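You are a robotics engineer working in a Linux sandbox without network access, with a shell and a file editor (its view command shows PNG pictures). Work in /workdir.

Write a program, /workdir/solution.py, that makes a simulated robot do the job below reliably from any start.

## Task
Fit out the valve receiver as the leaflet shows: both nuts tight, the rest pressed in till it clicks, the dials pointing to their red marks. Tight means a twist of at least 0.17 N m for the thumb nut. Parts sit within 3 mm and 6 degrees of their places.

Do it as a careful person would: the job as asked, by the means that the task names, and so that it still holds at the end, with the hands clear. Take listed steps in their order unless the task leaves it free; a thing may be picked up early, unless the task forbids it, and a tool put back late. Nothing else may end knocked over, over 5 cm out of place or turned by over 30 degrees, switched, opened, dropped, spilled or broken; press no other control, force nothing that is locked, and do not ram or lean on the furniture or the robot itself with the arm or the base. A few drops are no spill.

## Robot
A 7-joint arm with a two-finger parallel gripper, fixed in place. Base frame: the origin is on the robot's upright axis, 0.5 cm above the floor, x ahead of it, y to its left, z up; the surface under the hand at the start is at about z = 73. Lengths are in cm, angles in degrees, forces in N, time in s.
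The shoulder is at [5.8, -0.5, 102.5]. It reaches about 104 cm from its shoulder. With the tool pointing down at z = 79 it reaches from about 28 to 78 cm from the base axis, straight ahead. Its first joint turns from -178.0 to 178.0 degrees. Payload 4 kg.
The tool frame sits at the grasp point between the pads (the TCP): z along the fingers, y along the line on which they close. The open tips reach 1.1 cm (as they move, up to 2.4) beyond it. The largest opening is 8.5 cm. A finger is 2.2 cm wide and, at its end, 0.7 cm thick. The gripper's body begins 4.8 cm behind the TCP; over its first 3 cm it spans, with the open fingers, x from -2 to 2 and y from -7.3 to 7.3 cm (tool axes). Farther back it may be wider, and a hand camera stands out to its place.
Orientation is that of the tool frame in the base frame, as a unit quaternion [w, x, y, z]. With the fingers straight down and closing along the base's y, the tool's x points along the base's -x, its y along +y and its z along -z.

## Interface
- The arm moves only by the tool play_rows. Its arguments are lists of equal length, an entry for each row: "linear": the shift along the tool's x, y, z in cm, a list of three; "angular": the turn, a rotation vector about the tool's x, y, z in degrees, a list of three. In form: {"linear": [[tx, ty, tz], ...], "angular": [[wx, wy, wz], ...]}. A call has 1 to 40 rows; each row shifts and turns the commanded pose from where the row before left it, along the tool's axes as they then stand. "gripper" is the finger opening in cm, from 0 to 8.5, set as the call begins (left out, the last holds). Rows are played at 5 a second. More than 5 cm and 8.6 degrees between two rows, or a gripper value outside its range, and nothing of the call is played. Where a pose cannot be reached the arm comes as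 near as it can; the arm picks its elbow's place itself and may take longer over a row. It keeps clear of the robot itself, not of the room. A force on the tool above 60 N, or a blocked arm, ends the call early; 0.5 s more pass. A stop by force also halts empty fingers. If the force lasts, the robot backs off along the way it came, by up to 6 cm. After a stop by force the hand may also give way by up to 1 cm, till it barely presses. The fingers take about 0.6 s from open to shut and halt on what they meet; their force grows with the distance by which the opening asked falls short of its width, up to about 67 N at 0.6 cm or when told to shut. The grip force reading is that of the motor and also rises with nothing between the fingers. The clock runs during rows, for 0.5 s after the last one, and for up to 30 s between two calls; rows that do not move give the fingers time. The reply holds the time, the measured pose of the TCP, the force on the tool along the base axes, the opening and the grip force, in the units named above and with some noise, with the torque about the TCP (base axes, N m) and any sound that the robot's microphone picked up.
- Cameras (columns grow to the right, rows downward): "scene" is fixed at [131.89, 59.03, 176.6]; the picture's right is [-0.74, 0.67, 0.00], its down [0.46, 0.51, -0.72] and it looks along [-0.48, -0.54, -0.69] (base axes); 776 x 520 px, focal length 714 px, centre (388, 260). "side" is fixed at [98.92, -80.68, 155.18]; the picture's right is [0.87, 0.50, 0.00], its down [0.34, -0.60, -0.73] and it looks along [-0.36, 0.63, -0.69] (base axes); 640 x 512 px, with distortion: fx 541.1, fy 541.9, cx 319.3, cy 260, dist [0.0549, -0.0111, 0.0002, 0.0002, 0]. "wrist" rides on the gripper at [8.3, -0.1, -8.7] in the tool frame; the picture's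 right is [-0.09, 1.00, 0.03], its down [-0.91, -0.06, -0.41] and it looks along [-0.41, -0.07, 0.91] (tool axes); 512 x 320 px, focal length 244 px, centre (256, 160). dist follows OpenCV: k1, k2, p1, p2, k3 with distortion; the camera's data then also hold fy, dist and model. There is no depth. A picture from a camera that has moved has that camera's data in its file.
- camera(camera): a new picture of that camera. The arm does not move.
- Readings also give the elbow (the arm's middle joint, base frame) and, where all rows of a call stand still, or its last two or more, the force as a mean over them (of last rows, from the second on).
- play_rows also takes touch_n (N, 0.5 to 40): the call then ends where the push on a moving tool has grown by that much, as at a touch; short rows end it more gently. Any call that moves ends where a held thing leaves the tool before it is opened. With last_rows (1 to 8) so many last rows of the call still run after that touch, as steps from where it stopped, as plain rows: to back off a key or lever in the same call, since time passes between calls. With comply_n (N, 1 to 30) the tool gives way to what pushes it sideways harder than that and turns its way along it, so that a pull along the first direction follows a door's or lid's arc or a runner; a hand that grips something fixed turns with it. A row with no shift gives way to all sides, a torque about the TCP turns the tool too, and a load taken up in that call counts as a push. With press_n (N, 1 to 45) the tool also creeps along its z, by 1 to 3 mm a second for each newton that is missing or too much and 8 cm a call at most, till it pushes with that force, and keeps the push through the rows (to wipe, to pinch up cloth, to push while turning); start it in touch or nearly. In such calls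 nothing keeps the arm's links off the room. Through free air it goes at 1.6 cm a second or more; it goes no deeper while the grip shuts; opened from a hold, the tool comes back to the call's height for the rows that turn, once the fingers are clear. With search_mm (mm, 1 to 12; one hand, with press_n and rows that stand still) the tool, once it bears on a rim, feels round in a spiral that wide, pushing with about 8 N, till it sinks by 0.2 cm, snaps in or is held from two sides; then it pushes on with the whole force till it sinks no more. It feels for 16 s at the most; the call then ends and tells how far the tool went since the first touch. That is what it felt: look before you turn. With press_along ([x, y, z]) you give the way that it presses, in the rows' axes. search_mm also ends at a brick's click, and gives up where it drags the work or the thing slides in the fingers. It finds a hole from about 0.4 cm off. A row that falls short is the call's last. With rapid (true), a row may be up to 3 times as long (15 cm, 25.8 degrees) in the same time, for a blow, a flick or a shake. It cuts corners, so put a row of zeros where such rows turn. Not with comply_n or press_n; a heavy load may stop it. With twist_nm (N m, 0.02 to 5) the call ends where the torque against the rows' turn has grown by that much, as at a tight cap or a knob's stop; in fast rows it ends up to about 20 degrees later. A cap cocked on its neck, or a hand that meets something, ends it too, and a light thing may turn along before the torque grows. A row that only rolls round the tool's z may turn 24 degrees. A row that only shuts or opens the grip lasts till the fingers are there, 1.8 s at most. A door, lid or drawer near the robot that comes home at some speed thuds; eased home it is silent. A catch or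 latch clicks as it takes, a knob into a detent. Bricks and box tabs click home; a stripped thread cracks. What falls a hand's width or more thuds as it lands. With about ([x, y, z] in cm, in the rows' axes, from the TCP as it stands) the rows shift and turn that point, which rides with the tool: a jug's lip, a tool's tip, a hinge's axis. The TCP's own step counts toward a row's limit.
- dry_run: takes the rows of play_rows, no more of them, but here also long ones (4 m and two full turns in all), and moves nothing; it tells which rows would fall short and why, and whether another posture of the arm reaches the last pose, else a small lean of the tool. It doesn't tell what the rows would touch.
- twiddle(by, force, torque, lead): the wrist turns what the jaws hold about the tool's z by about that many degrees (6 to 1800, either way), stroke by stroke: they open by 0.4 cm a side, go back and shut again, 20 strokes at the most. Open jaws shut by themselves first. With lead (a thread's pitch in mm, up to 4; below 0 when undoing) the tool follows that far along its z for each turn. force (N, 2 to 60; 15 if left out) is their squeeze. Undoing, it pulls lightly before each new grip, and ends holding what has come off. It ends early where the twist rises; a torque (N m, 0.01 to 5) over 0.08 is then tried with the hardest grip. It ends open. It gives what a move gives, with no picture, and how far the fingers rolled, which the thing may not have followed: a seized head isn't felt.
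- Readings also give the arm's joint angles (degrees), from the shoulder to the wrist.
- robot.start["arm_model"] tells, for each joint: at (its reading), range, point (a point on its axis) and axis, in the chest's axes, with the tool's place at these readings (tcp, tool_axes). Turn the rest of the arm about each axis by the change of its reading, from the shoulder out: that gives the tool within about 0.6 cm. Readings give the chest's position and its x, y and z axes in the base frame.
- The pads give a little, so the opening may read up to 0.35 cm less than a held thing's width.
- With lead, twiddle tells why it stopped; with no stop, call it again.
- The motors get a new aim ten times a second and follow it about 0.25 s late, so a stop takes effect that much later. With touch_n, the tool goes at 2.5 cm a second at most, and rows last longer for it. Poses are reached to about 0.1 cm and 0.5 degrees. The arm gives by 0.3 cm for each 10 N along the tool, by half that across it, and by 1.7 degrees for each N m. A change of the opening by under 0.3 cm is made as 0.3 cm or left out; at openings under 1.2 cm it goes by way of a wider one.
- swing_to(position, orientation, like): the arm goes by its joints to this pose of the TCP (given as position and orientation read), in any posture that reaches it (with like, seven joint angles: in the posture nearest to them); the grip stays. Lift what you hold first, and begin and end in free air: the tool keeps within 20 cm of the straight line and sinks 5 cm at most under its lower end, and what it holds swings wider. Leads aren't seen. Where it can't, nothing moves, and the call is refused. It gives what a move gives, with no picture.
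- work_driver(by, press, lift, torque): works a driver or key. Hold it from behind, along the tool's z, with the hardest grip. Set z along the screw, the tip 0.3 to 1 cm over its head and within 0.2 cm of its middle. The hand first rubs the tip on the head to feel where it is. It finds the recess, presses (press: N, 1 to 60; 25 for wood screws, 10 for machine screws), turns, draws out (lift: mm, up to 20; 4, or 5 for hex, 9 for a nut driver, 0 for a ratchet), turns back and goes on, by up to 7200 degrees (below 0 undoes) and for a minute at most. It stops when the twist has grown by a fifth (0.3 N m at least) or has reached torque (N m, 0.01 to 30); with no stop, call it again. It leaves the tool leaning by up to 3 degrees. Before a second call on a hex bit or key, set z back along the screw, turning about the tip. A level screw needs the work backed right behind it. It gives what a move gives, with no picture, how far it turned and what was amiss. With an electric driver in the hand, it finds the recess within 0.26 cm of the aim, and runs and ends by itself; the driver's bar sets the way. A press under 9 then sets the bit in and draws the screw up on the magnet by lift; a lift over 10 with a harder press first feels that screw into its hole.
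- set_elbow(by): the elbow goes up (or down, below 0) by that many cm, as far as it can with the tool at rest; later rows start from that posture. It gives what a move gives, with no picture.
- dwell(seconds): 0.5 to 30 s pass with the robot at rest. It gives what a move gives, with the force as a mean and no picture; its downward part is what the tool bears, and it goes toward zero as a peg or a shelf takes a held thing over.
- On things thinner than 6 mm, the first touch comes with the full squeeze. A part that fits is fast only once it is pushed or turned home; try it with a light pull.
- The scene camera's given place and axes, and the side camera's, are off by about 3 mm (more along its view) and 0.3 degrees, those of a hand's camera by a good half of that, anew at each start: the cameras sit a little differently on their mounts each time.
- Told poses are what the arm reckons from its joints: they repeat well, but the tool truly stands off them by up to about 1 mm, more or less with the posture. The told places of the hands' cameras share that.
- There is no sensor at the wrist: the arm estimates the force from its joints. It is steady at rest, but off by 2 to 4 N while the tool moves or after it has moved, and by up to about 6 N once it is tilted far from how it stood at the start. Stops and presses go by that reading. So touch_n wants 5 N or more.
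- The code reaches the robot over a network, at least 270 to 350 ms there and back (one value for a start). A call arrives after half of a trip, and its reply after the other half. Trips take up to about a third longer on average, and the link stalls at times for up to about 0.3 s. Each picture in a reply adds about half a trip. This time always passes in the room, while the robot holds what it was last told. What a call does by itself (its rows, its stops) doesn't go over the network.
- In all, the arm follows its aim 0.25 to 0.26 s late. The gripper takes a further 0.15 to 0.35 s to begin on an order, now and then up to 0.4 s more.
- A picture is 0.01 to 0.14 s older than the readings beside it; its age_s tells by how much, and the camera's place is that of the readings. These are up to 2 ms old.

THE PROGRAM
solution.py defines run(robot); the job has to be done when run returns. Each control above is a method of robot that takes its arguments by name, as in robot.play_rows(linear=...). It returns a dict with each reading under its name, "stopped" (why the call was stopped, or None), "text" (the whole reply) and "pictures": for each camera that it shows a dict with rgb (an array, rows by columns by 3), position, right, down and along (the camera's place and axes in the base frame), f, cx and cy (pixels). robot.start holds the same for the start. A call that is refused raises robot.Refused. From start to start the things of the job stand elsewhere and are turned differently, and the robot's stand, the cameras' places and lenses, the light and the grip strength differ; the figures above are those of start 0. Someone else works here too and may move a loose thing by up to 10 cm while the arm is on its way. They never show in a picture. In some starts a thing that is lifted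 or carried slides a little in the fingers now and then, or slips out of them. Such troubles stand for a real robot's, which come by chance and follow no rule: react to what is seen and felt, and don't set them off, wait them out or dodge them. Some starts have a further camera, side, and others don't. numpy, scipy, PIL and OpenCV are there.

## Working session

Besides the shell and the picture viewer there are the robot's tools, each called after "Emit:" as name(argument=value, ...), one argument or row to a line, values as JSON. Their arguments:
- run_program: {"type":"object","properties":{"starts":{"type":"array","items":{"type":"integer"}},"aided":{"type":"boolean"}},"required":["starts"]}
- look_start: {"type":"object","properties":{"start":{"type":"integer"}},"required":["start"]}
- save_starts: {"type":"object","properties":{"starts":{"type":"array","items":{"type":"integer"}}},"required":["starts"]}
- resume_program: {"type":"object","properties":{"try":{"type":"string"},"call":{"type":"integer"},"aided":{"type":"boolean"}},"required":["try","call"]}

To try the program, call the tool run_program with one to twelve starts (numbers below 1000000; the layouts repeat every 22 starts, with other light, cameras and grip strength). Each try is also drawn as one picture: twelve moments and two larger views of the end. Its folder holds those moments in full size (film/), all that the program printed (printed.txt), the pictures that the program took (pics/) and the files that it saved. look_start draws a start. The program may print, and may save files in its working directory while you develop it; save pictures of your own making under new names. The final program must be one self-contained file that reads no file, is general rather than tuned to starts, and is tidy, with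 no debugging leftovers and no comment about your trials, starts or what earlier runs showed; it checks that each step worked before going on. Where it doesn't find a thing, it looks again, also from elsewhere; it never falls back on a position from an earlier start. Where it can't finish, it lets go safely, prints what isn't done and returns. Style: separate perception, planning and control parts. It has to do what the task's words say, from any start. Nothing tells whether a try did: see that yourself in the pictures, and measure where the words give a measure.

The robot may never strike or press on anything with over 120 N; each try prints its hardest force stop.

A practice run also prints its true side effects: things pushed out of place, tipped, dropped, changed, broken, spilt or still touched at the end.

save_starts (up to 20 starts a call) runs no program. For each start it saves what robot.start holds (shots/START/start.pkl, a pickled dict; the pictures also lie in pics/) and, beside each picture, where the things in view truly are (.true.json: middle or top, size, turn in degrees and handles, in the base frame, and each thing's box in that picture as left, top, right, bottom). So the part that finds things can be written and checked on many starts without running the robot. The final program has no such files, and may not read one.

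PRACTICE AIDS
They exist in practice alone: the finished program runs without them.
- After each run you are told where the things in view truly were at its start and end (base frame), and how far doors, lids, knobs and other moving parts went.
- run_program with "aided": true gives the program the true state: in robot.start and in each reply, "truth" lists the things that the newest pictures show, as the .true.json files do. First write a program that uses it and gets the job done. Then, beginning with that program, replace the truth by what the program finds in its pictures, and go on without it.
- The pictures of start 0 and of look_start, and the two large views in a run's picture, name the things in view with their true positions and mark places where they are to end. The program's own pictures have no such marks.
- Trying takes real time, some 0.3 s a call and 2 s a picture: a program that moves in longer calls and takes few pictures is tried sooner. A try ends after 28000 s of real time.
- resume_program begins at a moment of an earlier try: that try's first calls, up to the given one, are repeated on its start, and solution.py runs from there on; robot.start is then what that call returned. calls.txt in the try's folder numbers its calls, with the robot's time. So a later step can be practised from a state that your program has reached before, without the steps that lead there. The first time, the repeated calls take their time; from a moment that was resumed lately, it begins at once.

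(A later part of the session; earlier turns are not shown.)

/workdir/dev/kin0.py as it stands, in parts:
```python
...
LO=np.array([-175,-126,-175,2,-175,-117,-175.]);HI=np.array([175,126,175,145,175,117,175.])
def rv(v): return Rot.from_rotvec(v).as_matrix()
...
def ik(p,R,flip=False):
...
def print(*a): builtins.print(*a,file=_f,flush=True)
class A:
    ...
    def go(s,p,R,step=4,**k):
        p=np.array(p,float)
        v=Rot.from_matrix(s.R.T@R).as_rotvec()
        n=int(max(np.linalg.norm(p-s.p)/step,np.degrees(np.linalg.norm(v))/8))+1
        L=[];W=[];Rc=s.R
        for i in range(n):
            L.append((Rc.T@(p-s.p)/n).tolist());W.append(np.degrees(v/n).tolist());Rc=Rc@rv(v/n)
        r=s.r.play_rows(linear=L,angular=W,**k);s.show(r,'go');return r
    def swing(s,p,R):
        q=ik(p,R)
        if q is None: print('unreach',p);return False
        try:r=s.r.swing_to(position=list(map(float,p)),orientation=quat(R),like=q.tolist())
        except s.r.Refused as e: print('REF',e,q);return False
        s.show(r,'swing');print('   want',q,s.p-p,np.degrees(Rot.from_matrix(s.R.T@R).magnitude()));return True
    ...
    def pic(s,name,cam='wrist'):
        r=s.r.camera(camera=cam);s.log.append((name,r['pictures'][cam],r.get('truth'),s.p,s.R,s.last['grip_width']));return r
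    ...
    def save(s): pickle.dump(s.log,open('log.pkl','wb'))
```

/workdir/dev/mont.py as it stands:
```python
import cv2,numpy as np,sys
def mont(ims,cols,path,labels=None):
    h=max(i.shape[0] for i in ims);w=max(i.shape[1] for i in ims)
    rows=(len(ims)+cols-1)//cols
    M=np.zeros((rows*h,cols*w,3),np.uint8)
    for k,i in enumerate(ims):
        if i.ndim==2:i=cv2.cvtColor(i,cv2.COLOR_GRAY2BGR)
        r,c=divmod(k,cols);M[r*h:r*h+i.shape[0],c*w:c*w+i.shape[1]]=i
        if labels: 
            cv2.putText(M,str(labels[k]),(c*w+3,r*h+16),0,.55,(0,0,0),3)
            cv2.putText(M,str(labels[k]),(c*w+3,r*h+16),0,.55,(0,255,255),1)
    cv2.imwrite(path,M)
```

Emit:
run_program(
  starts=[22,13,14,15,16,17,18,19,20],
  aided=true,
)

```text
start 22: the program ran to its end; ended at 160 s after 75 calls; force stops 0; side effects: none; picture: runs/006_start22/film.png
truly, at the start (base frame, cm): receiver cabinet middle [72.7, -12.7, 77.3], turned -1.0 degrees; iron transformer middle [44.2, 14.6, 75.8], turned 85.0 degrees; red valve middle [44.5, -52.6, 74.6], turned 164.0 degrees; gold valve middle [76.1, -47.6, 74.6], turned -7.0 degrees; silver valve middle [45.3, -31.8, 75.4], turned 171.0 degrees; green tuning coil middle [56.8, -45.0, 77.6], turned 90.0 degrees; orange tuning coil middle [58.9, -31.3, 74.5], turned 77.0 degrees; plug-in condenser middle [60.0, -48.1, 74.5], turned -62.0 degrees; plug-in condenser middle [46.6, -44.4, 74.5], turned 161.0 degrees; tuning dial middle [63.9, -0.8, 74.9], turned -63.0 degrees; tuning dial middle [64.2, 21.4, 74.9], turned -78.0 degrees; pilot light middle [46.4, -37.1, 74.5], turned -5.0 degrees; thumb nut middle [54.3, -2.2, 74.7], turned 46.0 degrees; thumb nut middle [58.4, 12.4, 74.7],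 turned 175.0 degrees; loudspeaker horn middle [53.9, 5.8, 77.0], turned 79.0 degrees; receiver leaflet middle [34.2, -14.1, 86.3], turned 90.0 degrees
truly, at the end (base frame, cm): receiver cabinet middle [72.7, -12.7, 77.3], turned -1.0 degrees; iron transformer middle [44.2, 14.6, 75.8], turned 85.0 degrees; red valve middle [44.5, -52.6, 74.6], turned 164.0 degrees; gold valve middle [72.7, -67.2, 74.6], turned -7.0 degrees; silver valve middle [45.1, -31.7, 75.3], turned 171.0 degrees; green tuning coil middle [56.8, -45.0, 77.6], turned 90.0 degrees; orange tuning coil middle [58.9, -31.3, 74.5], turned 77.0 degrees; plug-in condenser middle [60.0, -48.1, 74.5], turned -62.0 degrees; plug-in condenser middle [46.6, -44.4, 74.5], turned 161.0 degrees; tuning dial middle [63.9, -0.8, 74.9], turned -63.0 degrees; tuning dial middle [64.2, 21.4, 74.9], turned -78.0 degrees; pilot light middle [46.4, -37.1, 74.5], turned -5.0 degrees; thumb nut middle [54.3, -2.2, 74.7], turned 46.0 degrees; thumb nut middle [58.4, 12.4, 74.7], turned 175.0 degrees; loudspeaker horn middle [53.9, 5.8, 77.0], turned 79.0 degrees; purple t-shirt middle [46.3, 34.7, 76.4], its own corners (two of the hem, then the upper outer ends) [[53.8, 35.0, 73.2], [47.1, 34.6, 73.1], [42.5, 44.1, 73.1], [52.7, 26.6, 73.1]], the middle of its top edge [36.5, 36.8, 73.3], 21% lying open

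start 13: the program ran to its end; ended at 140 s after 79 calls; force stops 0; side effects: none; picture: runs/006_start13/film.png
truly, at the start (base frame, cm): receiver cabinet middle [48.9, 47.8, 77.4], turned 39.0 degrees; iron transformer middle [18.2, 55.5, 75.9], turned 126.0 degrees; red valve middle [67.3, 17.2, 78.1], turned 139.0 degrees; gold valve middle [59.1, 19.5, 75.5], turned -165.0 degrees; silver valve middle [72.7, 28.8, 75.5], turned -10.0 degrees; green tuning coil middle [70.7, 23.1, 77.6], turned 139.0 degrees; orange tuning coil middle [72.6, 14.4, 74.2], turned -109.0 degrees; plug-in condenser middle [66.3, 32.4, 74.6], turned -41.0 degrees; plug-in condenser middle [76.3, 33.7, 74.4], turned 139.0 degrees; tuning dial middle [43.1, 64.0, 74.6], turned -162.0 degrees; tuning dial middle [29.8, 66.9, 74.9], turned -46.0 degrees; pilot light middle [78.8, 20.8, 73.8], turned -52.0 degrees; thumb nut middle [36.1, 56.3, 74.8], turned -81.0 degrees; thumb nut middle [23.4, 70.3, 74.0], turned -51.0 degrees; loudspeaker horn middle [27.4, 51.2, 79.4], turned -131.0 degrees; receiver leaflet middle [33.2, 25.5, 86.4], turned 139.0 degrees
truly, at the end (base frame, cm): receiver cabinet middle [48.9, 47.8, 77.4], turned 39.0 degrees; iron transformer middle [18.2, 55.5, 75.9], turned 126.0 degrees; red valve middle [67.3, 17.2, 78.1], turned 139.0 degrees; gold valve middle [59.1, 19.5, 75.5], turned -165.0 degrees; silver valve middle [72.7, 28.8, 75.5], turned -10.0 degrees; green tuning coil middle [70.7, 23.1, 77.6], turned 139.0 degrees; orange tuning coil middle [72.6, 14.4, 74.2], turned -109.0 degrees; plug-in condenser middle [66.3, 32.4, 74.6], turned -41.0 degrees; plug-in condenser middle [76.3, 33.7, 74.4], turned 139.0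 degrees; tuning dial middle [43.1, 64.0, 74.6], turned -162.0 degrees; tuning dial middle [29.8, 66.9, 74.9], turned -46.0 degrees; pilot light middle [78.8, 20.8, 73.8], turned -52.0 degrees; thumb nut middle [36.1, 56.3, 74.8], turned -81.0 degrees; thumb nut middle [23.4, 70.3, 74.0], turned -51.0 degrees; loudspeaker horn middle [27.4, 51.2, 79.4], turned -131.0 degrees; purple t-shirt middle [4.3, 66.6, 76.5], its own corners (two of the hem, then the upper outer ends) [[9.0, 72.5, 73.3], [4.9, 67.2, 73.3], [-5.3, 69.9, 73.2], [14.6, 66.1, 73.2]], the middle of its top edge [-3.7, 60.5, 73.5], 21% lying open

start 14: the program ran to its end; ended at 147 s after 79 calls; force stops 0; side effects: none; picture: runs/006_start14/film.png
truly, at the start (base frame, cm): receiver cabinet middle [52.0, 36.8, 78.0], turned -131.0 degrees; iron transformer middle [75.8, 22.4, 76.5], turned -52.0 degrees; red valve middle [26.6, 67.5, 75.3], turned -53.0 degrees; gold valve middle [38.2, 69.0, 76.1], turned 6.0 degrees; silver valve middle [41.2, 60.9, 76.1], turned -20.0 degrees; green tuning coil middle [31.0, 62.5, 78.2], turned -45.0 degrees; orange tuning coil middle [17.9, 60.5, 74.5], turned -104.0 degrees; plug-in condenser middle [26.0, 53.0, 75.2], turned -37.0 degrees; plug-in condenser middle [28.1, 49.9, 75.2], turned 152.0 degrees; tuning dial middle [60.8, 24.1, 75.6], turned 108.0 degrees; tuning dial middle [76.5, 9.6, 74.8], turned -106.0 degrees; pilot light middle [24.5, 55.8, 75.2], turned -35.0 degrees; thumb nut middle [64.2, 11.3, 74.9], turned -47.0 degrees; thumb nut middle [71.2, 24.9, 75.4], turned 57.0 degrees; loudspeaker horn middle [71.0, 32.2, 79.9], turned 45.0 degrees; teal project board middle [51.7, 41.9, 76.1], turned -45.0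 degrees
truly, at the end (base frame, cm): receiver cabinet middle [52.0, 36.8, 78.0], turned -131.0 degrees; iron transformer middle [75.8, 22.4, 76.5], turned -52.0 degrees; red valve middle [26.6, 67.5, 75.3], turned -53.0 degrees; gold valve middle [38.2, 69.0, 76.1], turned 6.0 degrees; silver valve middle [41.2, 60.9, 76.1], turned -20.0 degrees; green tuning coil middle [31.0, 62.5, 78.2], turned -45.0 degrees; orange tuning coil middle [17.9, 60.5, 74.5], turned -104.0 degrees; plug-in condenser middle [26.0, 53.0, 75.2], turned -37.0 degrees; plug-in condenser middle [28.1, 49.9, 75.2], turned 152.0 degrees; tuning dial middle [60.8, 24.1, 75.6], turned 108.0 degrees; tuning dial middle [76.5, 9.6, 74.8], turned -106.0 degrees; pilot light middle [24.5, 55.8, 75.2], turned -35.0 degrees; thumb nut middle [64.2, 11.3, 74.9], turned -47.0 degrees; thumb nut middle [71.2, 24.9, 75.4], turned 57.0 degrees; loudspeaker horn middle [71.0, 32.2, 79.9], turned 45.0 degrees; teal project board middle [51.7, 41.9, 76.1], turned -45.0 degrees

start 15: the program ran to its end; ended at 147 s after 79 calls; force stops 0; side effects: none; picture: runs/006_start15/film.png
truly, at the start (base frame, cm): receiver cabinet middle [61.1, 28.8, 78.1], turned 21.0 degrees; iron transformer middle [38.0, 47.8, 76.6], turned -44.0 degrees; red valve middle [67.9, -2.3, 76.2], turned -157.0 degrees; gold valve middle [67.8, 4.3, 78.8], turned -51.0 degrees; silver valve middle [63.8, 7.6, 78.8], turned 43.0 degrees; green tuning coil middle [76.0, 4.5, 78.3], turned -53.0 degrees; orange tuning coil middle [71.3, 7.3, 75.4], turned -60.0 degrees; plug-in condenser middle [75.9, 10.1, 75.3], turned -73.0 degrees; plug-in condenser middle [79.8, 22.0, 74.6], turned -22.0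 degrees; tuning dial middle [52.4, 45.3, 75.7], turned -176.0 degrees; tuning dial middle [37.3, 61.2, 75.0], turned -165.0 degrees; pilot light middle [83.5, 10.2, 75.4], turned 8.0 degrees; thumb nut middle [50.9, 50.5, 75.5], turned 27.0 degrees; thumb nut middle [46.5, 53.6, 75.5], turned -91.0 degrees; loudspeaker horn middle [39.4, 39.0, 80.0], turned -141.0 degrees; receiver leaflet middle [41.1, 11.9, 87.2], turned 130.0 degrees
truly, at the end (base frame, cm): receiver cabinet middle [61.1, 28.8, 78.1], turned 21.0 degrees; iron transformer middle [38.0, 47.8, 76.6], turned -44.0 degrees; red valve middle [67.9, -2.3, 76.2], turned -157.0 degrees; gold valve middle [67.8, 4.3, 78.8], turned -51.0 degrees; silver valve middle [63.8, 7.6, 78.8], turned 43.0 degrees; green tuning coil middle [76.0, 4.5, 78.3], turned -53.0 degrees; orange tuning coil middle [71.3, 7.3, 75.4], turned -60.0 degrees; plug-in condenser middle [75.9, 10.1, 75.3], turned -73.0 degrees; plug-in condenser middle [79.8, 22.0, 74.6], turned -22.0 degrees; tuning dial middle [52.4, 45.3, 75.7], turned -176.0 degrees; tuning dial middle [37.3, 61.2, 75.0], turned -165.0 degrees; pilot light middle [83.5, 10.2, 75.4], turned 8.0 degrees; thumb nut middle [50.9, 50.5, 75.5], turned 27.0 degrees; thumb nut middle [46.5, 53.6, 75.5], turned -91.0 degrees; loudspeaker horn middle [39.4, 39.0, 80.0], turned -141.0 degrees; purple t-shirt middle [18.9, 58.5, 77.3], its own corners (two of the hem, then the upper outer ends) [[24.6, 63.5, 74.1], [19.6, 59.0, 74.1], [10.0, 63.5, 74.1], [29.0, 56.3, 74.1]], the middle of its top edge [10.0, 54.0, 74.3], 21% lying open

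start 16: the program ran to its end; ended at 168 s after 79 calls; force stops 0; side effects: none; picture: runs/006_start16/film.png
truly, at the start (base frame, cm): receiver cabinet middle [72.1, -13.6, 76.9], turned 163.0 degrees; iron transformer middle [58.3, 15.3, 75.5], turned -99.0 degrees; red valve middle [54.6, -32.7, 75.1], turned 16.0 degrees; gold valve middle [50.2, -37.2, 77.7], turned -99.0 degrees; silver valve middle [51.9, -49.5, 74.5], turned 86.0 degrees; green tuning coil middle [56.3, -42.7, 77.2], turned 86.0 degrees; orange tuning coil middle [61.9, -45.0, 76.6], turned -132.0 degrees; plug-in condenser middle [44.7, -38.9, 73.7], turned -95.0 degrees; plug-in condenser middle [68.0, -31.7, 74.2], turned -73.0 degrees; tuning dial middle [68.0, 2.2, 74.6], turned 57.0 degrees; tuning dial middle [67.8, 23.8, 73.9], turned 117.0 degrees; pilot light middle [61.3, -37.8, 74.3], turned 150.0 degrees; thumb nut middle [58.4, 2.5, 74.4], turned 130.0 degrees; thumb nut middle [61.1, 8.0, 74.4], turned 1.0 degrees; loudspeaker horn middle [53.3, 7.4, 78.9], turned 176.0 degrees; receiver leaflet middle [35.9, -11.7, 86.1], turned 86.0 degrees
truly, at the end (base frame, cm): receiver cabinet middle [72.1, -13.6, 76.9], turned 163.0 degrees; iron transformer middle [58.3, 15.3, 75.5], turned -99.0 degrees; red valve middle [54.6, -32.7, 75.1], turned 16.0 degrees; gold valve middle [50.2, -37.2, 77.7], turned -99.0 degrees; silver valve middle [51.9, -49.5, 74.5], turned 86.0 degrees; green tuning coil middle [56.3, -42.7, 77.2], turned 86.0 degrees; orange tuning coil middle [61.9, -45.0, 76.6], turned -132.0 degrees; plug-in condenser middle [44.7, -38.9, 73.7], turned -95.0 degrees; plug-in condenser middle [68.0, -31.7, 74.2], turned -73.0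 degrees; tuning dial middle [68.0, 2.2, 74.6], turned 57.0 degrees; tuning dial middle [67.8, 23.8, 73.9], turned 117.0 degrees; pilot light middle [61.3, -37.8, 74.3], turned 150.0 degrees; thumb nut middle [58.4, 2.5, 74.4], turned 130.0 degrees; thumb nut middle [61.1, 8.0, 74.4], turned 1.0 degrees; loudspeaker horn middle [53.3, 7.4, 78.9], turned 176.0 degrees; purple t-shirt middle [51.4, 36.1, 76.2], its own corners (two of the hem, then the upper outer ends) [[58.9, 35.9, 73.0], [52.2, 36.0, 73.0], [48.3, 45.8, 73.0], [57.2, 27.6, 73.0]], the middle of its top edge [41.8, 38.9, 73.2], 21% lying open

start 17: the program ran to its end; ended at 137 s after 71 calls; force stops 0; side effects: none; picture: runs/006_start17/film.png
truly, at the start (base frame, cm): receiver cabinet middle [65.2, -23.4, 78.6], turned -173.0 degrees; iron transformer middle [48.0, 13.0, 77.1], turned 65.0 degrees; red valve middle [43.8, -56.9, 75.9], turned -175.0 degrees; gold valve middle [45.6, -43.8, 79.3], turned -95.0 degrees; silver valve middle [39.8, -44.9, 76.3], turned 87.0 degrees; green tuning coil middle [51.6, -49.3, 78.7], turned 85.0 degrees; orange tuning coil middle [39.2, -55.4, 75.1], turned -111.0 degrees; plug-in condenser middle [62.3, -51.3, 75.8], turned 178.0 degrees; plug-in condenser middle [56.5, -41.9, 75.8], turned 97.0 degrees; tuning dial middle [68.2, -8.3, 75.8], turned 56.0 degrees; tuning dial middle [62.3, 15.3, 75.4], turned -142.0 degrees; pilot light middle [58.2, -57.0, 75.1], turned -55.0 degrees; thumb nut middle [60.3, -9.5, 76.0], turned -95.0 degrees; thumb nut middle [58.6, 1.3, 76.0], turned -29.0 degrees; loudspeaker horn middle [49.5, 0.7, 80.5], turned 175.0 degrees; receiver leaflet middle [31.8, -18.2, 87.7], turned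 85.0 degrees
truly, at the end (base frame, cm): receiver cabinet middle [65.2, -23.4, 78.6], turned -173.0 degrees; iron transformer middle [48.0, 13.0, 77.1], turned 65.0 degrees; red valve middle [43.8, -56.9, 75.9], turned -175.0 degrees; gold valve middle [45.6, -43.8, 79.3], turned -95.0 degrees; silver valve middle [39.8, -44.9, 76.3], turned 87.0 degrees; green tuning coil middle [51.6, -49.3, 78.7], turned 85.0 degrees; orange tuning coil middle [39.2, -55.4, 75.1], turned -111.0 degrees; plug-in condenser middle [62.3, -51.3, 75.8], turned 178.0 degrees; plug-in condenser middle [56.5, -41.9, 75.8], turned 97.0 degrees; tuning dial middle [68.2, -8.3, 75.8], turned 56.0 degrees; tuning dial middle [62.3, 15.3, 75.4], turned -142.0 degrees; pilot light middle [58.2, -57.0, 75.1], turned -55.0 degrees; thumb nut middle [60.3, -9.5, 76.0], turned -95.0 degrees; thumb nut middle [58.6, 1.3, 76.0], turned -29.0 degrees; loudspeaker horn middle [49.5, 0.7, 80.5], turned 175.0 degrees; purple t-shirt middle [48.5, 29.1, 77.8], its own corners (two of the hem, then the upper outer ends) [[56.1, 28.7, 74.6], [49.4, 29.0, 74.6], [45.7, 38.9, 74.5], [54.1, 20.5, 74.5]], the middle of its top edge [39.0, 32.1, 74.7], 21% lying open

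start 18: the program ran to its end; ended at 141 s after 75 calls; force stops 0; side effects: none; picture: runs/006_start18/film.png
truly, at the start (base frame, cm): receiver cabinet middle [65.4, -6.9, 78.4], turned 154.0 degrees; iron transformer middle [50.4, 19.1, 76.8], turned 104.0 degrees; red valve middle [47.5, -38.8, 76.3], turned -153.0 degrees; gold valve middle [68.0, -36.0, 76.3], turned 15.0 degrees; silver valve middle [50.7, -30.8, 79.1], turned 93.0 degrees; green tuning coil middle [59.7, -40.1, 78.4], turned -76.0 degrees; orange tuning coil middle [60.9, -31.5, 75.4], turned -178.0 degrees; plug-in condenser middle [49.3, -48.4, 75.1], turned 74.0 degrees; plug-in condenser middle [64.1, -48.0, 75.0], turned 85.0 degrees; tuning dial middle [63.7, 13.0, 75.8], turned 143.0 degrees; tuning dial middle [62.0, 19.4, 75.8], turned 85.0 degrees; pilot light middle [66.5, -31.8, 75.4], turned 152.0 degrees; thumb nut middle [55.4, 11.1, 75.6], turned 5.0 degrees; thumb nut middle [62.3, 26.3, 74.8], turned 102.0 degrees; loudspeaker horn middle [48.4, 10.3, 80.4], turned -177.0 degrees; purple t-shirt middle [43.8, 36.8, 77.3], its own corners (two of the hem, then the upper outer ends) [[51.4, 37.5, 74.1], [44.7, 36.8, 74.1], [39.6, 46.1, 74.0], [50.6, 29.1, 74.0]], the middle of its top edge [33.9, 38.4, 74.3], 21% lying open
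truly, at the end (base frame, cm): receiver cabinet middle [65.4, -6.9, 78.4], turned 154.0 degrees; iron transformer middle [50.4, 19.1, 76.8], turned 104.0 degrees; red valve middle [47.5, -38.8, 76.3], turned -153.0 degrees; gold valve middle [68.0, -36.0, 76.3], turned 15.0 degrees; silver valve middle [50.7, -30.8, 79.1], turned 93.0 degrees; green tuning coil middle [59.7, -40.1, 78.4], turned -76.0 degrees; orange tuning coil middle [60.9, -31.5, 75.4], turned -178.0 degrees; plug-in condenser middle [49.3, -48.4, 75.1], turned 74.0 degrees; plug-in condenser middle [64.1, -48.0, 75.0], turned 85.0 degrees; tuning dial middle [63.7, 13.0, 75.8], turned 143.0 degrees; tuning dial middle [62.0, 19.4, 75.8], turned 85.0 degrees; pilot light middle [66.5, -31.8, 75.4], turned 152.0 degrees; thumb nut middle [55.4, 11.1, 75.6], turned 5.0 degrees; thumb nut middle [62.3, 26.3, 74.8], turned 102.0 degrees; loudspeaker horn middle [48.4, 10.3, 80.4], turned -177.0 degrees; purple t-shirt middle [43.8, 36.8, 77.3], its own corners (two of the hem, then the upper outer ends) [[51.4, 37.5, 74.1], [44.7, 36.8, 74.1], [39.6, 46.1, 74.0], [50.6, 29.1, 74.0]], the middle of its top edge [33.9, 38.4, 74.3], 21% lying open

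start 19: the program ran to its end; ended at 149 s after 75 calls; force stops 0; side effects: none; picture: runs/006_start19/film.png
truly, at the start (base frame, cm): receiver cabinet middle [67.5, -7.3, 78.7], turned -87.0 degrees; iron transformer middle [55.5, 21.9, 77.1], turned 94.0 degrees; red valve middle [39.6, -47.3, 75.9], turned -114.0 degrees; gold valve middle [42.2, -34.6, 75.9], turned -108.0 degrees; silver valve middle [72.1, -32.7, 76.2], turned 108.0 degrees; green tuning coil middle [58.2, -38.8, 78.9], turned 90.0 degrees; orange tuning coil middle [58.7, -45.6, 75.4], turned -154.0 degrees; plug-in condenser middle [57.5, -24.9, 75.8], turned 169.0 degrees; plug-in condenser middle [71.5, -43.5, 75.0], turned 62.0 degrees; tuning dial middle [70.8, 12.6, 75.9], turned -67.0 degrees; tuning dial middle [62.1, 15.6, 76.2], turned -64.0 degrees; pilot light middle [65.5, -36.6, 75.8], turned -94.0 degrees; thumb nut middle [48.7, -1.4, 76.0], turned -111.0 degrees; thumb nut middle [60.5, 33.9, 75.2], turned 104.0 degrees; loudspeaker horn middle [51.2, 13.4, 80.7], turned 180.0 degrees; receiver leaflet middle [35.6, -8.2, 87.6], turned 90.0 degrees
truly, at the end (base frame, cm): receiver cabinet middle [67.5, -7.3, 78.7], turned -87.0 degrees; iron transformer middle [55.5, 21.9, 77.1], turned 94.0 degrees; red valve middle [39.6, -47.3, 75.9], turned -114.0 degrees; gold valve middle [42.2, -34.6, 75.9], turned -108.0 degrees; silver valve middle [72.1, -32.7, 76.2], turned 108.0 degrees; green tuning coil middle [58.2, -38.8, 78.9], turned 90.0 degrees; orange tuning coil middle [58.7, -45.6, 75.4], turned -154.0 degrees; plug-in condenser middle [57.5, -24.9, 75.8], turned 169.0 degrees; plug-in condenser middle [71.5, -43.5, 75.0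], turned 62.0 degrees; tuning dial middle [70.8, 12.6, 75.9], turned -67.0 degrees; tuning dial middle [62.1, 15.6, 76.2], turned -64.0 degrees; pilot light middle [65.5, -36.6, 75.8], turned -94.0 degrees; thumb nut middle [48.7, -1.4, 76.0], turned -111.0 degrees; thumb nut middle [60.5, 33.9, 75.2], turned 104.0 degrees; loudspeaker horn middle [51.2, 13.4, 80.7], turned 180.0 degrees; purple t-shirt middle [47.9, 40.5, 77.7], its own corners (two of the hem, then the upper outer ends) [[55.5, 40.8, 74.5], [48.8, 40.4, 74.5], [44.2, 50.0, 74.4], [54.3, 32.4, 74.4]], the middle of its top edge [38.1, 42.6, 74.7], 21% lying open

start 20: the program ran to its end; ended at 145 s after 71 calls; force stops 0; side effects: none; picture: runs/006_start20/film.png
truly, at the start (base frame, cm): receiver cabinet middle [77.8, 4.1, 77.1], turned 114.0 degrees; iron transformer middle [57.4, 40.1, 75.9], turned -80.0 degrees; red valve middle [42.1, -16.7, 74.7], turned 176.0 degrees; gold valve middle [71.2, -24.6, 75.2], turned -58.0 degrees; silver valve middle [49.0, -9.1, 75.5], turned 111.0 degrees; green tuning coil middle [57.6, -17.5, 77.4], turned 76.0 degrees; orange tuning coil middle [45.9, -23.1, 74.3], turned -94.0 degrees; plug-in condenser middle [72.7, -16.9, 73.8], turned 5.0 degrees; plug-in condenser middle [55.8, -10.7, 74.5], turned -111.0 degrees; tuning dial middle [68.1, 30.0, 74.9], turned 130.0 degrees; tuning dial middle [65.1, 50.6, 74.2], turned -122.0 degrees; pilot light middle [64.3, -27.1, 73.8], turned 30.0 degrees; thumb nut middle [58.9, 34.3, 74.7], turned -30.0 degrees; thumb nut middle [43.6, 44.3, 74.0], turned -155.0 degrees; loudspeaker horn middle [52.8, 31.4, 79.4], turned 179.0 degrees; receiver leaflet middle [36.5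, 11.1, 86.4], turned 90.0 degrees
truly, at the end (base frame, cm): receiver cabinet middle [77.8, 4.1, 77.1], turned 114.0 degrees; iron transformer middle [57.4, 40.1, 75.9], turned -80.0 degrees; red valve middle [42.1, -16.7, 74.7], turned 176.0 degrees; gold valve middle [71.2, -24.6, 75.2], turned -58.0 degrees; silver valve middle [49.0, -9.1, 75.5], turned 111.0 degrees; green tuning coil middle [57.6, -17.5, 77.4], turned 76.0 degrees; orange tuning coil middle [45.9, -23.1, 74.3], turned -94.0 degrees; plug-in condenser middle [72.7, -16.9, 73.8], turned 5.0 degrees; plug-in condenser middle [55.8, -10.7, 74.5], turned -111.0 degrees; tuning dial middle [68.1, 30.0, 74.9], turned 130.0 degrees; tuning dial middle [65.1, 50.6, 74.2], turned -122.0 degrees; pilot light middle [64.3, -27.1, 73.8], turned 30.0 degrees; thumb nut middle [58.9, 34.3, 74.7], turned -30.0 degrees; thumb nut middle [43.6, 44.3, 74.0], turned -155.0 degrees; loudspeaker horn middle [52.8, 31.4, 79.4], turned 179.0 degrees; purple t-shirt middle [48.8, 59.8, 76.5], its own corners (two of the hem, then the upper outer ends) [[56.4, 60.1, 73.3], [49.7, 59.7, 73.2], [45.1, 69.2, 73.2], [55.2, 51.7, 73.2]], the middle of its top edge [39.0, 61.9, 73.4], 21% lying open
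```

```bash
cd /workdir
cat dev/kin0.py > solution.py; cat >> solution.py <<'E'
def okq(q): return q is not None and (q>LO+3).all() and (q<HI-3).all() and q[3]>12
def run(robot):
    a=A(robot)
    T=robot.start['truth']
    table=[t for t in T if 'cabinet' in t['name']][0]['foot_top_z'][0]
    H=np.array([[x,y,z] for x in(-1.1,1.1) for y in(-5,5) for z in(1.1,-3)]+[[x,y,-6] for x in(-2,2) for y in(-7.3,0,7.3)]+[[x,y,z] for x,z in((7,-7.5),(10.5,-8),(11.5,-11),(10,-17),(5,-25),(-6.5,-8)) for y in(-4,0,4)])
    def clear(p,R):
        P=p+H@R.T
        if P[:,2].min()<table+2.2:return False
        for t in T:
            if 'board' in t['name']:continue
            c=np.array(t['centre'])
            if 'size' not in t: r,top=15,t['top_z']
            else: r,top=np.linalg.norm(t['size'])/2,t['foot_top_z'][1]
            if ((np.linalg.norm(P[:,:2]-c[:2],axis=1)<r+1.5)&(P[:,2]<top+.8)).any():return False
        return True
    a.go([a.p[0],a.p[1],112],a.R)
    want={14:[('orange',17.9),('nut',64.2),('dial',76.5),('transformer',75.8)],20:[('gold',71.2),('pilot',64.3),('condenser',72.7)],12:[('silver',79.4),('horn',50.2),('transformer',54.4)]}
    x=[t for t in T if 'cabinet' in t['name']][0]['centre'][0]
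    for n,px in want[{52.0:14,77.8:20,60.5:12}[x]]:
        t=min((t for t in T if n in t['name']),key=lambda t:abs(t['centre'][0]-px));c=np.array(t['centre'])
        a.swing(np.array([*(c[:2]*58/np.linalg.norm(c[:2])),104]),np.diag([1.,-1,-1]))
        b=np.arctan2(c[1],c[0]-6)
        for az in np.radians([-150,-100,-50,0,50,100,150]):
            done=False
            for lean,off in((40,18),(25,15),(10,15),(0,20),(-15,25)):
                for d in ((8,9,10,11.5) if max(t['size'])<8 else (12,13,14,16)):
                    R=rv([0,0,b+az])@rv([0,np.radians(lean),0])@np.diag([1.,-1,-1])
                    p=c-R@(a.cp+d*np.array([-np.sin(np.radians(off)),0,np.cos(np.radians(off))]))
                    up=p+[0,0,9]
                    if clear(p,R) and okq(ik(p,R)) and okq(ik(up,R)) and ik(p,R)[5]>12:
                        if a.swing(up,R):
                            a.go(p,R,step=2);a.pic('close:'+t['name']);a.go(up,R)
                        done=True;break
                if done:break
    a.save()
E
```

```text
(no output)
```

Emit:
run_program(
  starts=[14,20,12],
  aided=true,
)

```text
start 14: the program ran to its end; ended at 145 s after 61 calls; force stops 0; side effects: none; picture: runs/007_start14/film.png
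truly, at the start (base frame, cm): receiver cabinet middle [52.0, 36.8, 78.0], turned -131.0 degrees; iron transformer middle [75.8, 22.4, 76.5], turned -52.0 degrees; red valve middle [26.6, 67.5, 75.3], turned -53.0 degrees; gold valve middle [38.2, 69.0, 76.1], turned 6.0 degrees; silver valve middle [41.2, 60.9, 76.1], turned -20.0 degrees; green tuning coil middle [31.0, 62.5, 78.2], turned -45.0 degrees; orange tuning coil middle [17.9, 60.5, 74.5], turned -104.0 degrees; plug-in condenser middle [26.0, 53.0, 75.2], turned -37.0 degrees; plug-in condenser middle [28.1, 49.9, 75.2], turned 152.0 degrees; tuning dial middle [60.8, 24.1, 75.6], turned 108.0 degrees; tuning dial middle [76.5, 9.6, 74.8], turned -106.0 degrees; pilot light middle [24.5, 55.8, 75.2], turned -35.0 degrees; thumb nut middle [64.2, 11.3, 74.9], turned -47.0 degrees; thumb nut middle [71.2, 24.9, 75.4], turned 57.0 degrees; loudspeaker horn middle [71.0, 32.2, 79.9], turned 45.0 degrees; teal project board middle [51.7, 41.9, 76.1], turned -45.0 degrees
truly, at the end (base frame, cm): receiver cabinet middle [52.0, 36.8, 78.0], turned -131.0 degrees; iron transformer middle [75.8, 22.4, 76.5], turned -52.0 degrees; red valve middle [26.6, 67.5, 75.3], turned -53.0 degrees; gold valve middle [38.2, 69.0, 76.1], turned 6.0 degrees; silver valve middle [41.2, 60.9, 76.1], turned -20.0 degrees; green tuning coil middle [31.0, 62.5, 78.2], turned -45.0 degrees; orange tuning coil middle [17.9, 60.5, 74.5], turned -104.0 degrees; plug-in condenser middle [26.0, 53.0, 75.2], turned -37.0 degrees; plug-in condenser middle [28.1, 49.9, 75.2], turned 152.0 degrees; tuning dial middle [60.8, 24.1, 75.6], turned 108.0 degrees; tuning dial middle [76.5, 9.6, 74.8], turned -106.0 degrees; pilot light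 middle [24.5, 55.8, 75.2], turned -35.0 degrees; thumb nut middle [64.2, 11.3, 74.9], turned -47.0 degrees; thumb nut middle [71.2, 24.9, 75.4], turned 57.0 degrees; loudspeaker horn middle [71.0, 32.2, 79.9], turned 45.0 degrees; purple t-shirt middle [93.5, 14.9, 77.2], its own corners (two of the hem, then the upper outer ends) [[88.4, 9.4, 74.0], [92.9, 14.4, 74.0], [102.9, 10.9, 73.9], [83.3, 16.1, 73.9]], the middle of its top edge [101.9, 20.4, 74.2], 21% lying open

start 20: the program ran to its end; ended at 88 s after 40 calls; force stops 0; side effects: none; picture: runs/007_start20/film.png
truly, at the start (base frame, cm): receiver cabinet middle [77.8, 4.1, 77.1], turned 114.0 degrees; iron transformer middle [57.4, 40.1, 75.9], turned -80.0 degrees; red valve middle [42.1, -16.7, 74.7], turned 176.0 degrees; gold valve middle [71.2, -24.6, 75.2], turned -58.0 degrees; silver valve middle [49.0, -9.1, 75.5], turned 111.0 degrees; green tuning coil middle [57.6, -17.5, 77.4], turned 76.0 degrees; orange tuning coil middle [45.9, -23.1, 74.3], turned -94.0 degrees; plug-in condenser middle [72.7, -16.9, 73.8], turned 5.0 degrees; plug-in condenser middle [55.8, -10.7, 74.5], turned -111.0 degrees; tuning dial middle [68.1, 30.0, 74.9], turned 130.0 degrees; tuning dial middle [65.1, 50.6, 74.2], turned -122.0 degrees; pilot light middle [64.3, -27.1, 73.8], turned 30.0 degrees; thumb nut middle [58.9, 34.3, 74.7], turned -30.0 degrees; thumb nut middle [43.6, 44.3, 74.0], turned -155.0 degrees; loudspeaker horn middle [52.8, 31.4, 79.4], turned 179.0 degrees; receiver leaflet middle [36.5, 11.1, 86.4], turned 90.0 degrees
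truly, at the end (base frame, cm): receiver cabinet middle [77.8, 4.1, 77.1], turned 114.0 degrees; iron transformer middle [57.4, 40.1, 75.9], turned -80.0 degrees; red valve middle [42.1, -16.7, 74.7], turned 176.0 degrees; gold valve middle [71.2, -24.6, 75.2], turned -58.0 degrees; silver valve middle [49.0, -9.1, 75.5], turned 111.0 degrees; green tuning coil middle [57.6, -17.5, 77.4], turned 76.0 degrees; orange tuning coil middle [45.9, -23.1, 74.3], turned -94.0 degrees; plug-in condenser middle [72.7, -16.9, 73.8], turned 5.0 degrees; plug-in condenser middle [55.8, -10.7, 74.5], turned -111.0 degrees; tuning dial middle [68.1, 30.0, 74.9], turned 130.0 degrees; tuning dial middle [65.1, 50.6, 74.2], turned -122.0 degrees; pilot light middle [64.3, -27.1, 73.8], turned 30.0 degrees; thumb nut middle [58.9, 34.3, 74.7], turned -30.0 degrees; thumb nut middle [43.6, 44.3, 74.0], turned -155.0 degrees; loudspeaker horn middle [52.8, 31.4, 79.4], turned 179.0 degrees; teal project board middle [59.4, 10.1, 75.5], turned 89.0 degrees

start 12: the program ran to its end; ended at 99 s after 40 calls; force stops 0; side effects: none; picture: runs/007_start12/film.png
truly, at the start (base frame, cm): receiver cabinet middle [60.5, 3.4, 77.8], turned 1.0 degrees; iron transformer middle [54.4, 32.9, 76.4], turned 91.0 degrees; red valve middle [49.4, -26.0, 75.9], turned -66.0 degrees; gold valve middle [38.3, -30.5, 75.2], turned -22.0 degrees; silver valve middle [79.4, -23.2, 75.2], turned 4.0 degrees; green tuning coil middle [58.1, -27.4, 78.0], turned 91.0 degrees; orange tuning coil middle [66.0, -34.9, 74.4], turned -158.0 degrees; plug-in condenser middle [69.3, -30.6, 75.0], turned 93.0 degrees; plug-in condenser middle [56.2, -35.0, 74.3], turned -50.0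 degrees; tuning dial middle [69.8, 21.0, 75.1], turned 18.0 degrees; tuning dial middle [65.2, 33.0, 75.4], turned 86.0 degrees; pilot light middle [54.4, -27.4, 75.1], turned -54.0 degrees; thumb nut middle [60.4, 15.4, 75.3], turned -8.0 degrees; thumb nut middle [33.4, 30.0, 74.5], turned 95.0 degrees; loudspeaker horn middle [50.2, 22.4, 77.6], turned 4.0 degrees; receiver leaflet middle [35.0, 1.4, 86.9], turned 91.0 degrees
truly, at the end (base frame, cm): receiver cabinet middle [60.5, 3.4, 77.8], turned 1.0 degrees; iron transformer middle [56.6, 27.4, 76.4], turned 93.0 degrees; red valve middle [49.4, -26.0, 75.9], turned -66.0 degrees; gold valve middle [38.3, -30.5, 75.2], turned -22.0 degrees; silver valve middle [79.4, -23.2, 75.2], turned 4.0 degrees; green tuning coil middle [58.1, -27.4, 78.0], turned 91.0 degrees; orange tuning coil middle [66.0, -34.9, 74.4], turned -158.0 degrees; plug-in condenser middle [69.3, -30.6, 75.0], turned 93.0 degrees; plug-in condenser middle [56.2, -35.0, 74.3], turned -50.0 degrees; tuning dial middle [69.8, 21.0, 75.1], turned 18.0 degrees; tuning dial middle [65.2, 33.0, 75.4], turned 86.0 degrees; pilot light middle [54.4, -27.4, 75.1], turned -54.0 degrees; thumb nut middle [60.4, 15.4, 75.3], turned -8.0 degrees; loudspeaker horn middle [50.2, 22.4, 77.6], turned 4.0 degrees; purple t-shirt middle [46.5, 50.3, 77.0], its own corners (two of the hem, then the upper outer ends) [[54.1, 50.7, 73.8], [47.4, 50.2, 73.8], [42.6, 59.7, 73.8], [53.0, 42.3, 73.8]], the middle of its top edge [36.7, 52.2, 74.0], 21% lying open; teal project board middle [57.6, 1.7, 76.0], turned 91.0 degrees
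```

```bash
cd /workdir; cat > /tmp/a.py <<'E'
import sys;sys.path.insert(0,'dev')
from mont import *
import pickle
ims=[];lab=[]
for s in(14,20,12):
    L=pickle.load(open(f'runs/007_start{s}/log.pkl','rb'))
    for i,l in enumerate(L):
        c=l[1];ts=[t for t in l[2] if t['name']==l[0][6:]]
        if not ts:continue
        t=min(ts,key=lambda t:np.linalg.norm(t['centre']-c['position']));d=t['centre']-c['position'];z=d@c['along']
        u,v=c['cx']+c['f']*d@c['right']/z,c['cy']+c['f']*d@c['down']/z
        r=max(t['size'])*.62*c['f']/z;k=110/r
        ims.append(cv2.warpAffine(c['rgb'][...,::-1],np.array([[-k,0,110+k*u],[0,-k,110+k*v]]),(220,220),flags=cv2.INTER_CUBIC));lab.append(f'{s}:{i}')
mont(ims,7,'tmp/a.png',lab);print(len(ims))
E
python3 /tmp/a.py
```

```text
32
```

View /workdir/tmp/a.png

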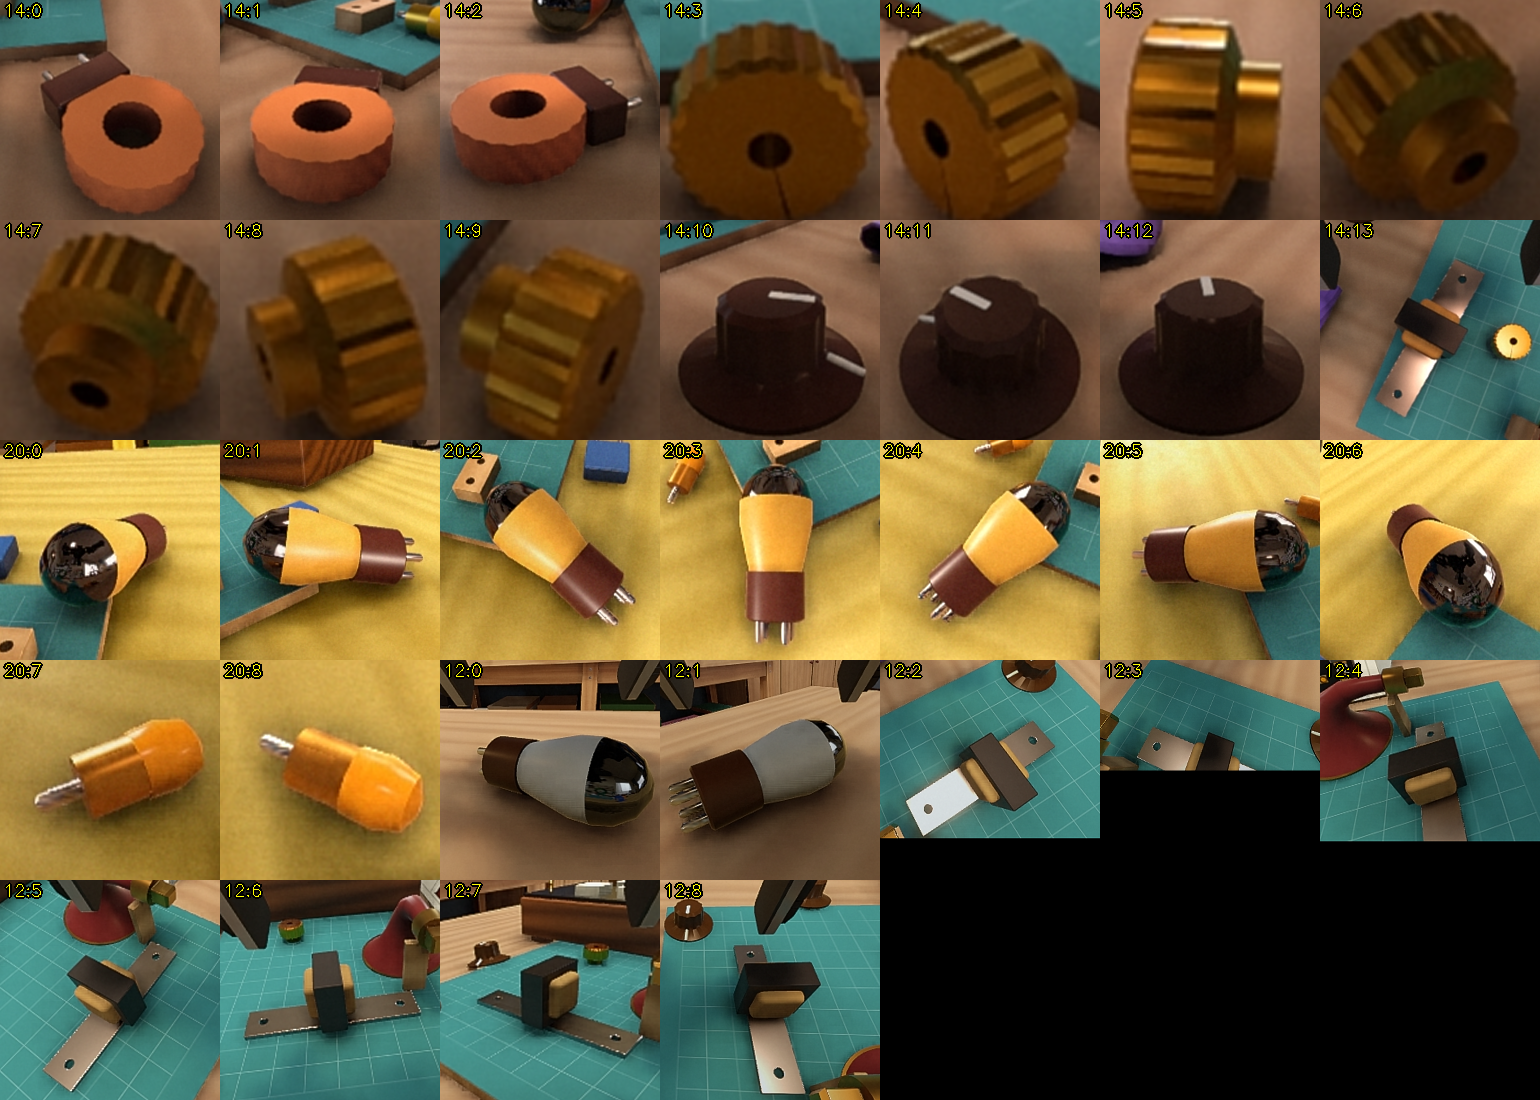

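```bash
cd /workdir
cat > dev/data.py <<'E'
import pickle,glob,json,os,numpy as np,cv2,sys
np.set_printoptions(precision=2,suppress=True,linewidth=200)
STARTS=[1,2,3,4,5,6,29,8,31,10,11,12,22,13,14,15,16,17,18,19,20]
def log(s,run='00[56]'): return pickle.load(open(glob.glob(f'/workdir/runs/{run}_start{s}/log.pkl')[0],'rb'))
def start(s): return pickle.load(open(f'/workdir/shots/{s}/start.pkl','rb'))
def truth(L):
    T=[]
    for l in L:
        for t in l[2]:
            same=[u for u in T if u['name']==t['name']]
            if len(same)<(2 if t['name'].split()[-1] in('nut','dial','condenser') else 1) and all(np.linalg.norm(np.subtract(u['centre'],t['centre']))>1.5 for u in same):T.append(t)
    return T
def get(T,n): return [t for t in T if n in t['name']]
def ortho(c,o,yaw,s,x0,x1,y0,y1,k,grid=1):
    X,Y=np.meshgrid(np.arange(x0,x1,1/k),np.arange(y1,y0,-1/k));a=np.radians(yaw)
    P=np.stack([X*np.cos(a)-Y*np.sin(a),X*np.sin(a)+Y*np.cos(a),0*X],-1)*s+o-c['position'];z=P@c['along']
    im=cv2.remap(c['rgb'][...,::-1].copy(),(c['cx']-.5+c['f']*P@c['right']/z).astype('f4'),(c['cy']-.5+c['f']*P@c['down']/z).astype('f4'),cv2.INTER_CUBIC)
    for x in range(int(x0),int(x1)+1,grid):
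        for y in range(int(y0),int(y1)+1,grid):
            cv2.circle(im,(int((x-x0)*k),int((y1-y)*k)),2 if x%5==0 and y%5==0 else 1,(255,0,255) if x%5==0 and y%5==0 else (0,255,0),-1)
    return im
E
cat > /tmp/a.py <<'E'
import sys;sys.path.insert(0,'dev')
from data import *;from mont import *
L=log(8);T=truth(L);t=get(T,'cabinet')[0];s=t['size'][0]/30;print(t,get(T,'board'),get(T,'horn'),get(T,'green'))
c=[l[1] for l in L if l[0]=='cab'][0]
z=t['foot_top_z'][1]-1.5
print(c['position'],z)
a=ortho(c,[*t['centre'][:2],z],t['yaw'],s,-17,17,-9,9,36)
for st in STARTS:
    T=truth(log(st));b=get(T,'board');print(st,get(T,'cabinet')[0]['size'],[(x['size'],x['foot_top_z']) for x in b],[x['foot_top_z'] for x in get(T,'nut')])
L=log(12);T=truth(L);b=get(T,'board')[0];s=get(T,'cabinet')[0]['size'][0]/30
V=[l[1] for l in L if l[0]=='survey']
o=[*b['centre'][:2],b['foot_top_z'][0]+1.9]
mont([a,np.hstack([ortho(V[1],o,b['yaw'],s,-40,-15,-15,15,22),ortho(V[4],o,b['yaw'],s,15,40,-15,15,22)])],1,'tmp/a.png')
E
python3 /tmp/a.py
```

```text
{'name': 'receiver cabinet', 'centre': [67.6, 12.3, 78.6], 'size': [29.6, 15.8, 7.3], 'yaw': 88.0, 'tilt': 0, 'foot_top_z': [74.9, 82.2]} [{'name': 'teal project board', 'centre': [64.7, 12.0, 76.6], 'size': [71.1, 23.3, 4.9], 'yaw': 91.0, 'tilt': 0, 'foot_top_z': [74.1, 79.1]}] [{'name': 'loudspeaker horn', 'centre': [57.0, 33.8, 80.6], 'size': [7.5, 6.5, 11.2], 'yaw': -179.0, 'tilt': 0, 'foot_top_z': [75.0, 86.2]}] [{'name': 'green tuning coil', 'centre': [65.4, -19.1, 78.8], 'size': [5.3, 1.5, 7.3], 'yaw': 91.0, 'tilt': 0, 'foot_top_z': [75.1, 82.4]}]
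[ 67.53  12.31 106.86] 80.7
1 [28.3, 15.1, 7.0] [([67.8, 22.2, 4.7], [74.3, 79.0])] [[75.1, 76.7], [75.1, 76.7]]
2 [29.4, 15.7, 7.2] [([70.5, 23.1, 4.9], [73.4, 78.3])] [[74.2, 75.9], [74.2, 75.9]]
3 [28.9, 15.4, 7.1] [([69.3, 22.7, 4.8], [73.5, 78.3])] [[74.2, 76.0], [73.5, 75.2]]
4 [27.9, 14.9, 6.9] [([67.1, 22.0, 4.6], [74.4, 79.1])] [[75.2, 76.9], [74.5, 76.1]]
5 [28.0, 14.9, 6.9] [([67.3, 22.0, 4.7], [73.7, 78.3])] [[74.4, 76.1], [74.4, 76.1]]
6 [27.8, 14.8, 6.9] [([66.7, 21.9, 4.6], [74.1, 78.7])] [[74.8, 76.5], [74.8, 76.5]]
29 [29.0, 15.5, 7.2] [([69.7, 22.8, 4.8], [74.0, 78.8])] [[74.7, 76.5], [74.0, 75.7]]
8 [29.6, 15.8, 7.3] [([71.1, 23.3, 4.9], [74.1, 79.1])] [[74.9, 76.7], [74.1, 75.9]]
31 [29.1, 15.5, 7.2] [([69.9, 22.9, 4.8], [73.0, 77.8])] [[73.7, 75.5], [73.0, 74.7]]
10 [28.7, 15.3, 7.1] [([68.9, 22.6, 4.8], [74.1, 78.9])] [[74.9, 76.6], [74.1, 75.9]]
11 [29.9, 15.9, 7.4] [([71.7, 23.5, 5.0], [73.3, 78.2])] [[74.1, 75.8], [74.1, 75.8]]
12 [27.8, 14.8, 6.9] [([66.7, 21.9, 4.6], [73.7, 78.3])] [[74.4, 76.1], [73.7, 75.3]]
22 [29.6, 15.8, 7.3] [([71.0, 23.3, 4.9], [73.0, 77.9])] [[73.8, 75.6], [73.8, 75.6]]
13 [28.6, 15.2, 7.0] [([68.5, 22.5, 4.7], [73.1, 77.9])] [[73.9, 75.6], [73.1, 74.9]]
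14 [27.8, 14.8, 6.9] [([66.7, 21.9, 4.6], [73.8, 78.4])] [[73.5, 76.4], [74.6, 76.2]]
15 [27.8, 14.8, 6.9] [([66.7, 21.9, 4.6], [73.9, 78.6])] [[74.7, 76.4], [74.7, 76.4]]
16 [27.8, 14.8, 6.9] [([66.7, 21.9, 4.6], [72.8, 77.5])] [[73.6, 75.3], [73.6, 75.3]]
17 [27.8, 14.8, 6.8] [([66.6, 21.8, 4.6], [74.4, 79.0])] [[75.1, 76.8], [75.1, 76.8]]
18 [29.7, 15.8, 7.3] [([71.2, 23.4, 4.9], [73.9, 78.8])] [[74.7, 76.5], [73.9, 75.7]]
19 [29.1, 15.5, 7.2] [([69.9, 22.9, 4.8], [74.3, 79.2])] [[75.1, 76.8], [74.3, 76.1]]
20 [28.7, 15.3, 7.1] [([68.9, 22.6, 4.8], [73.1, 77.9])] [[73.9, 75.6], [73.1, 74.8]]
```

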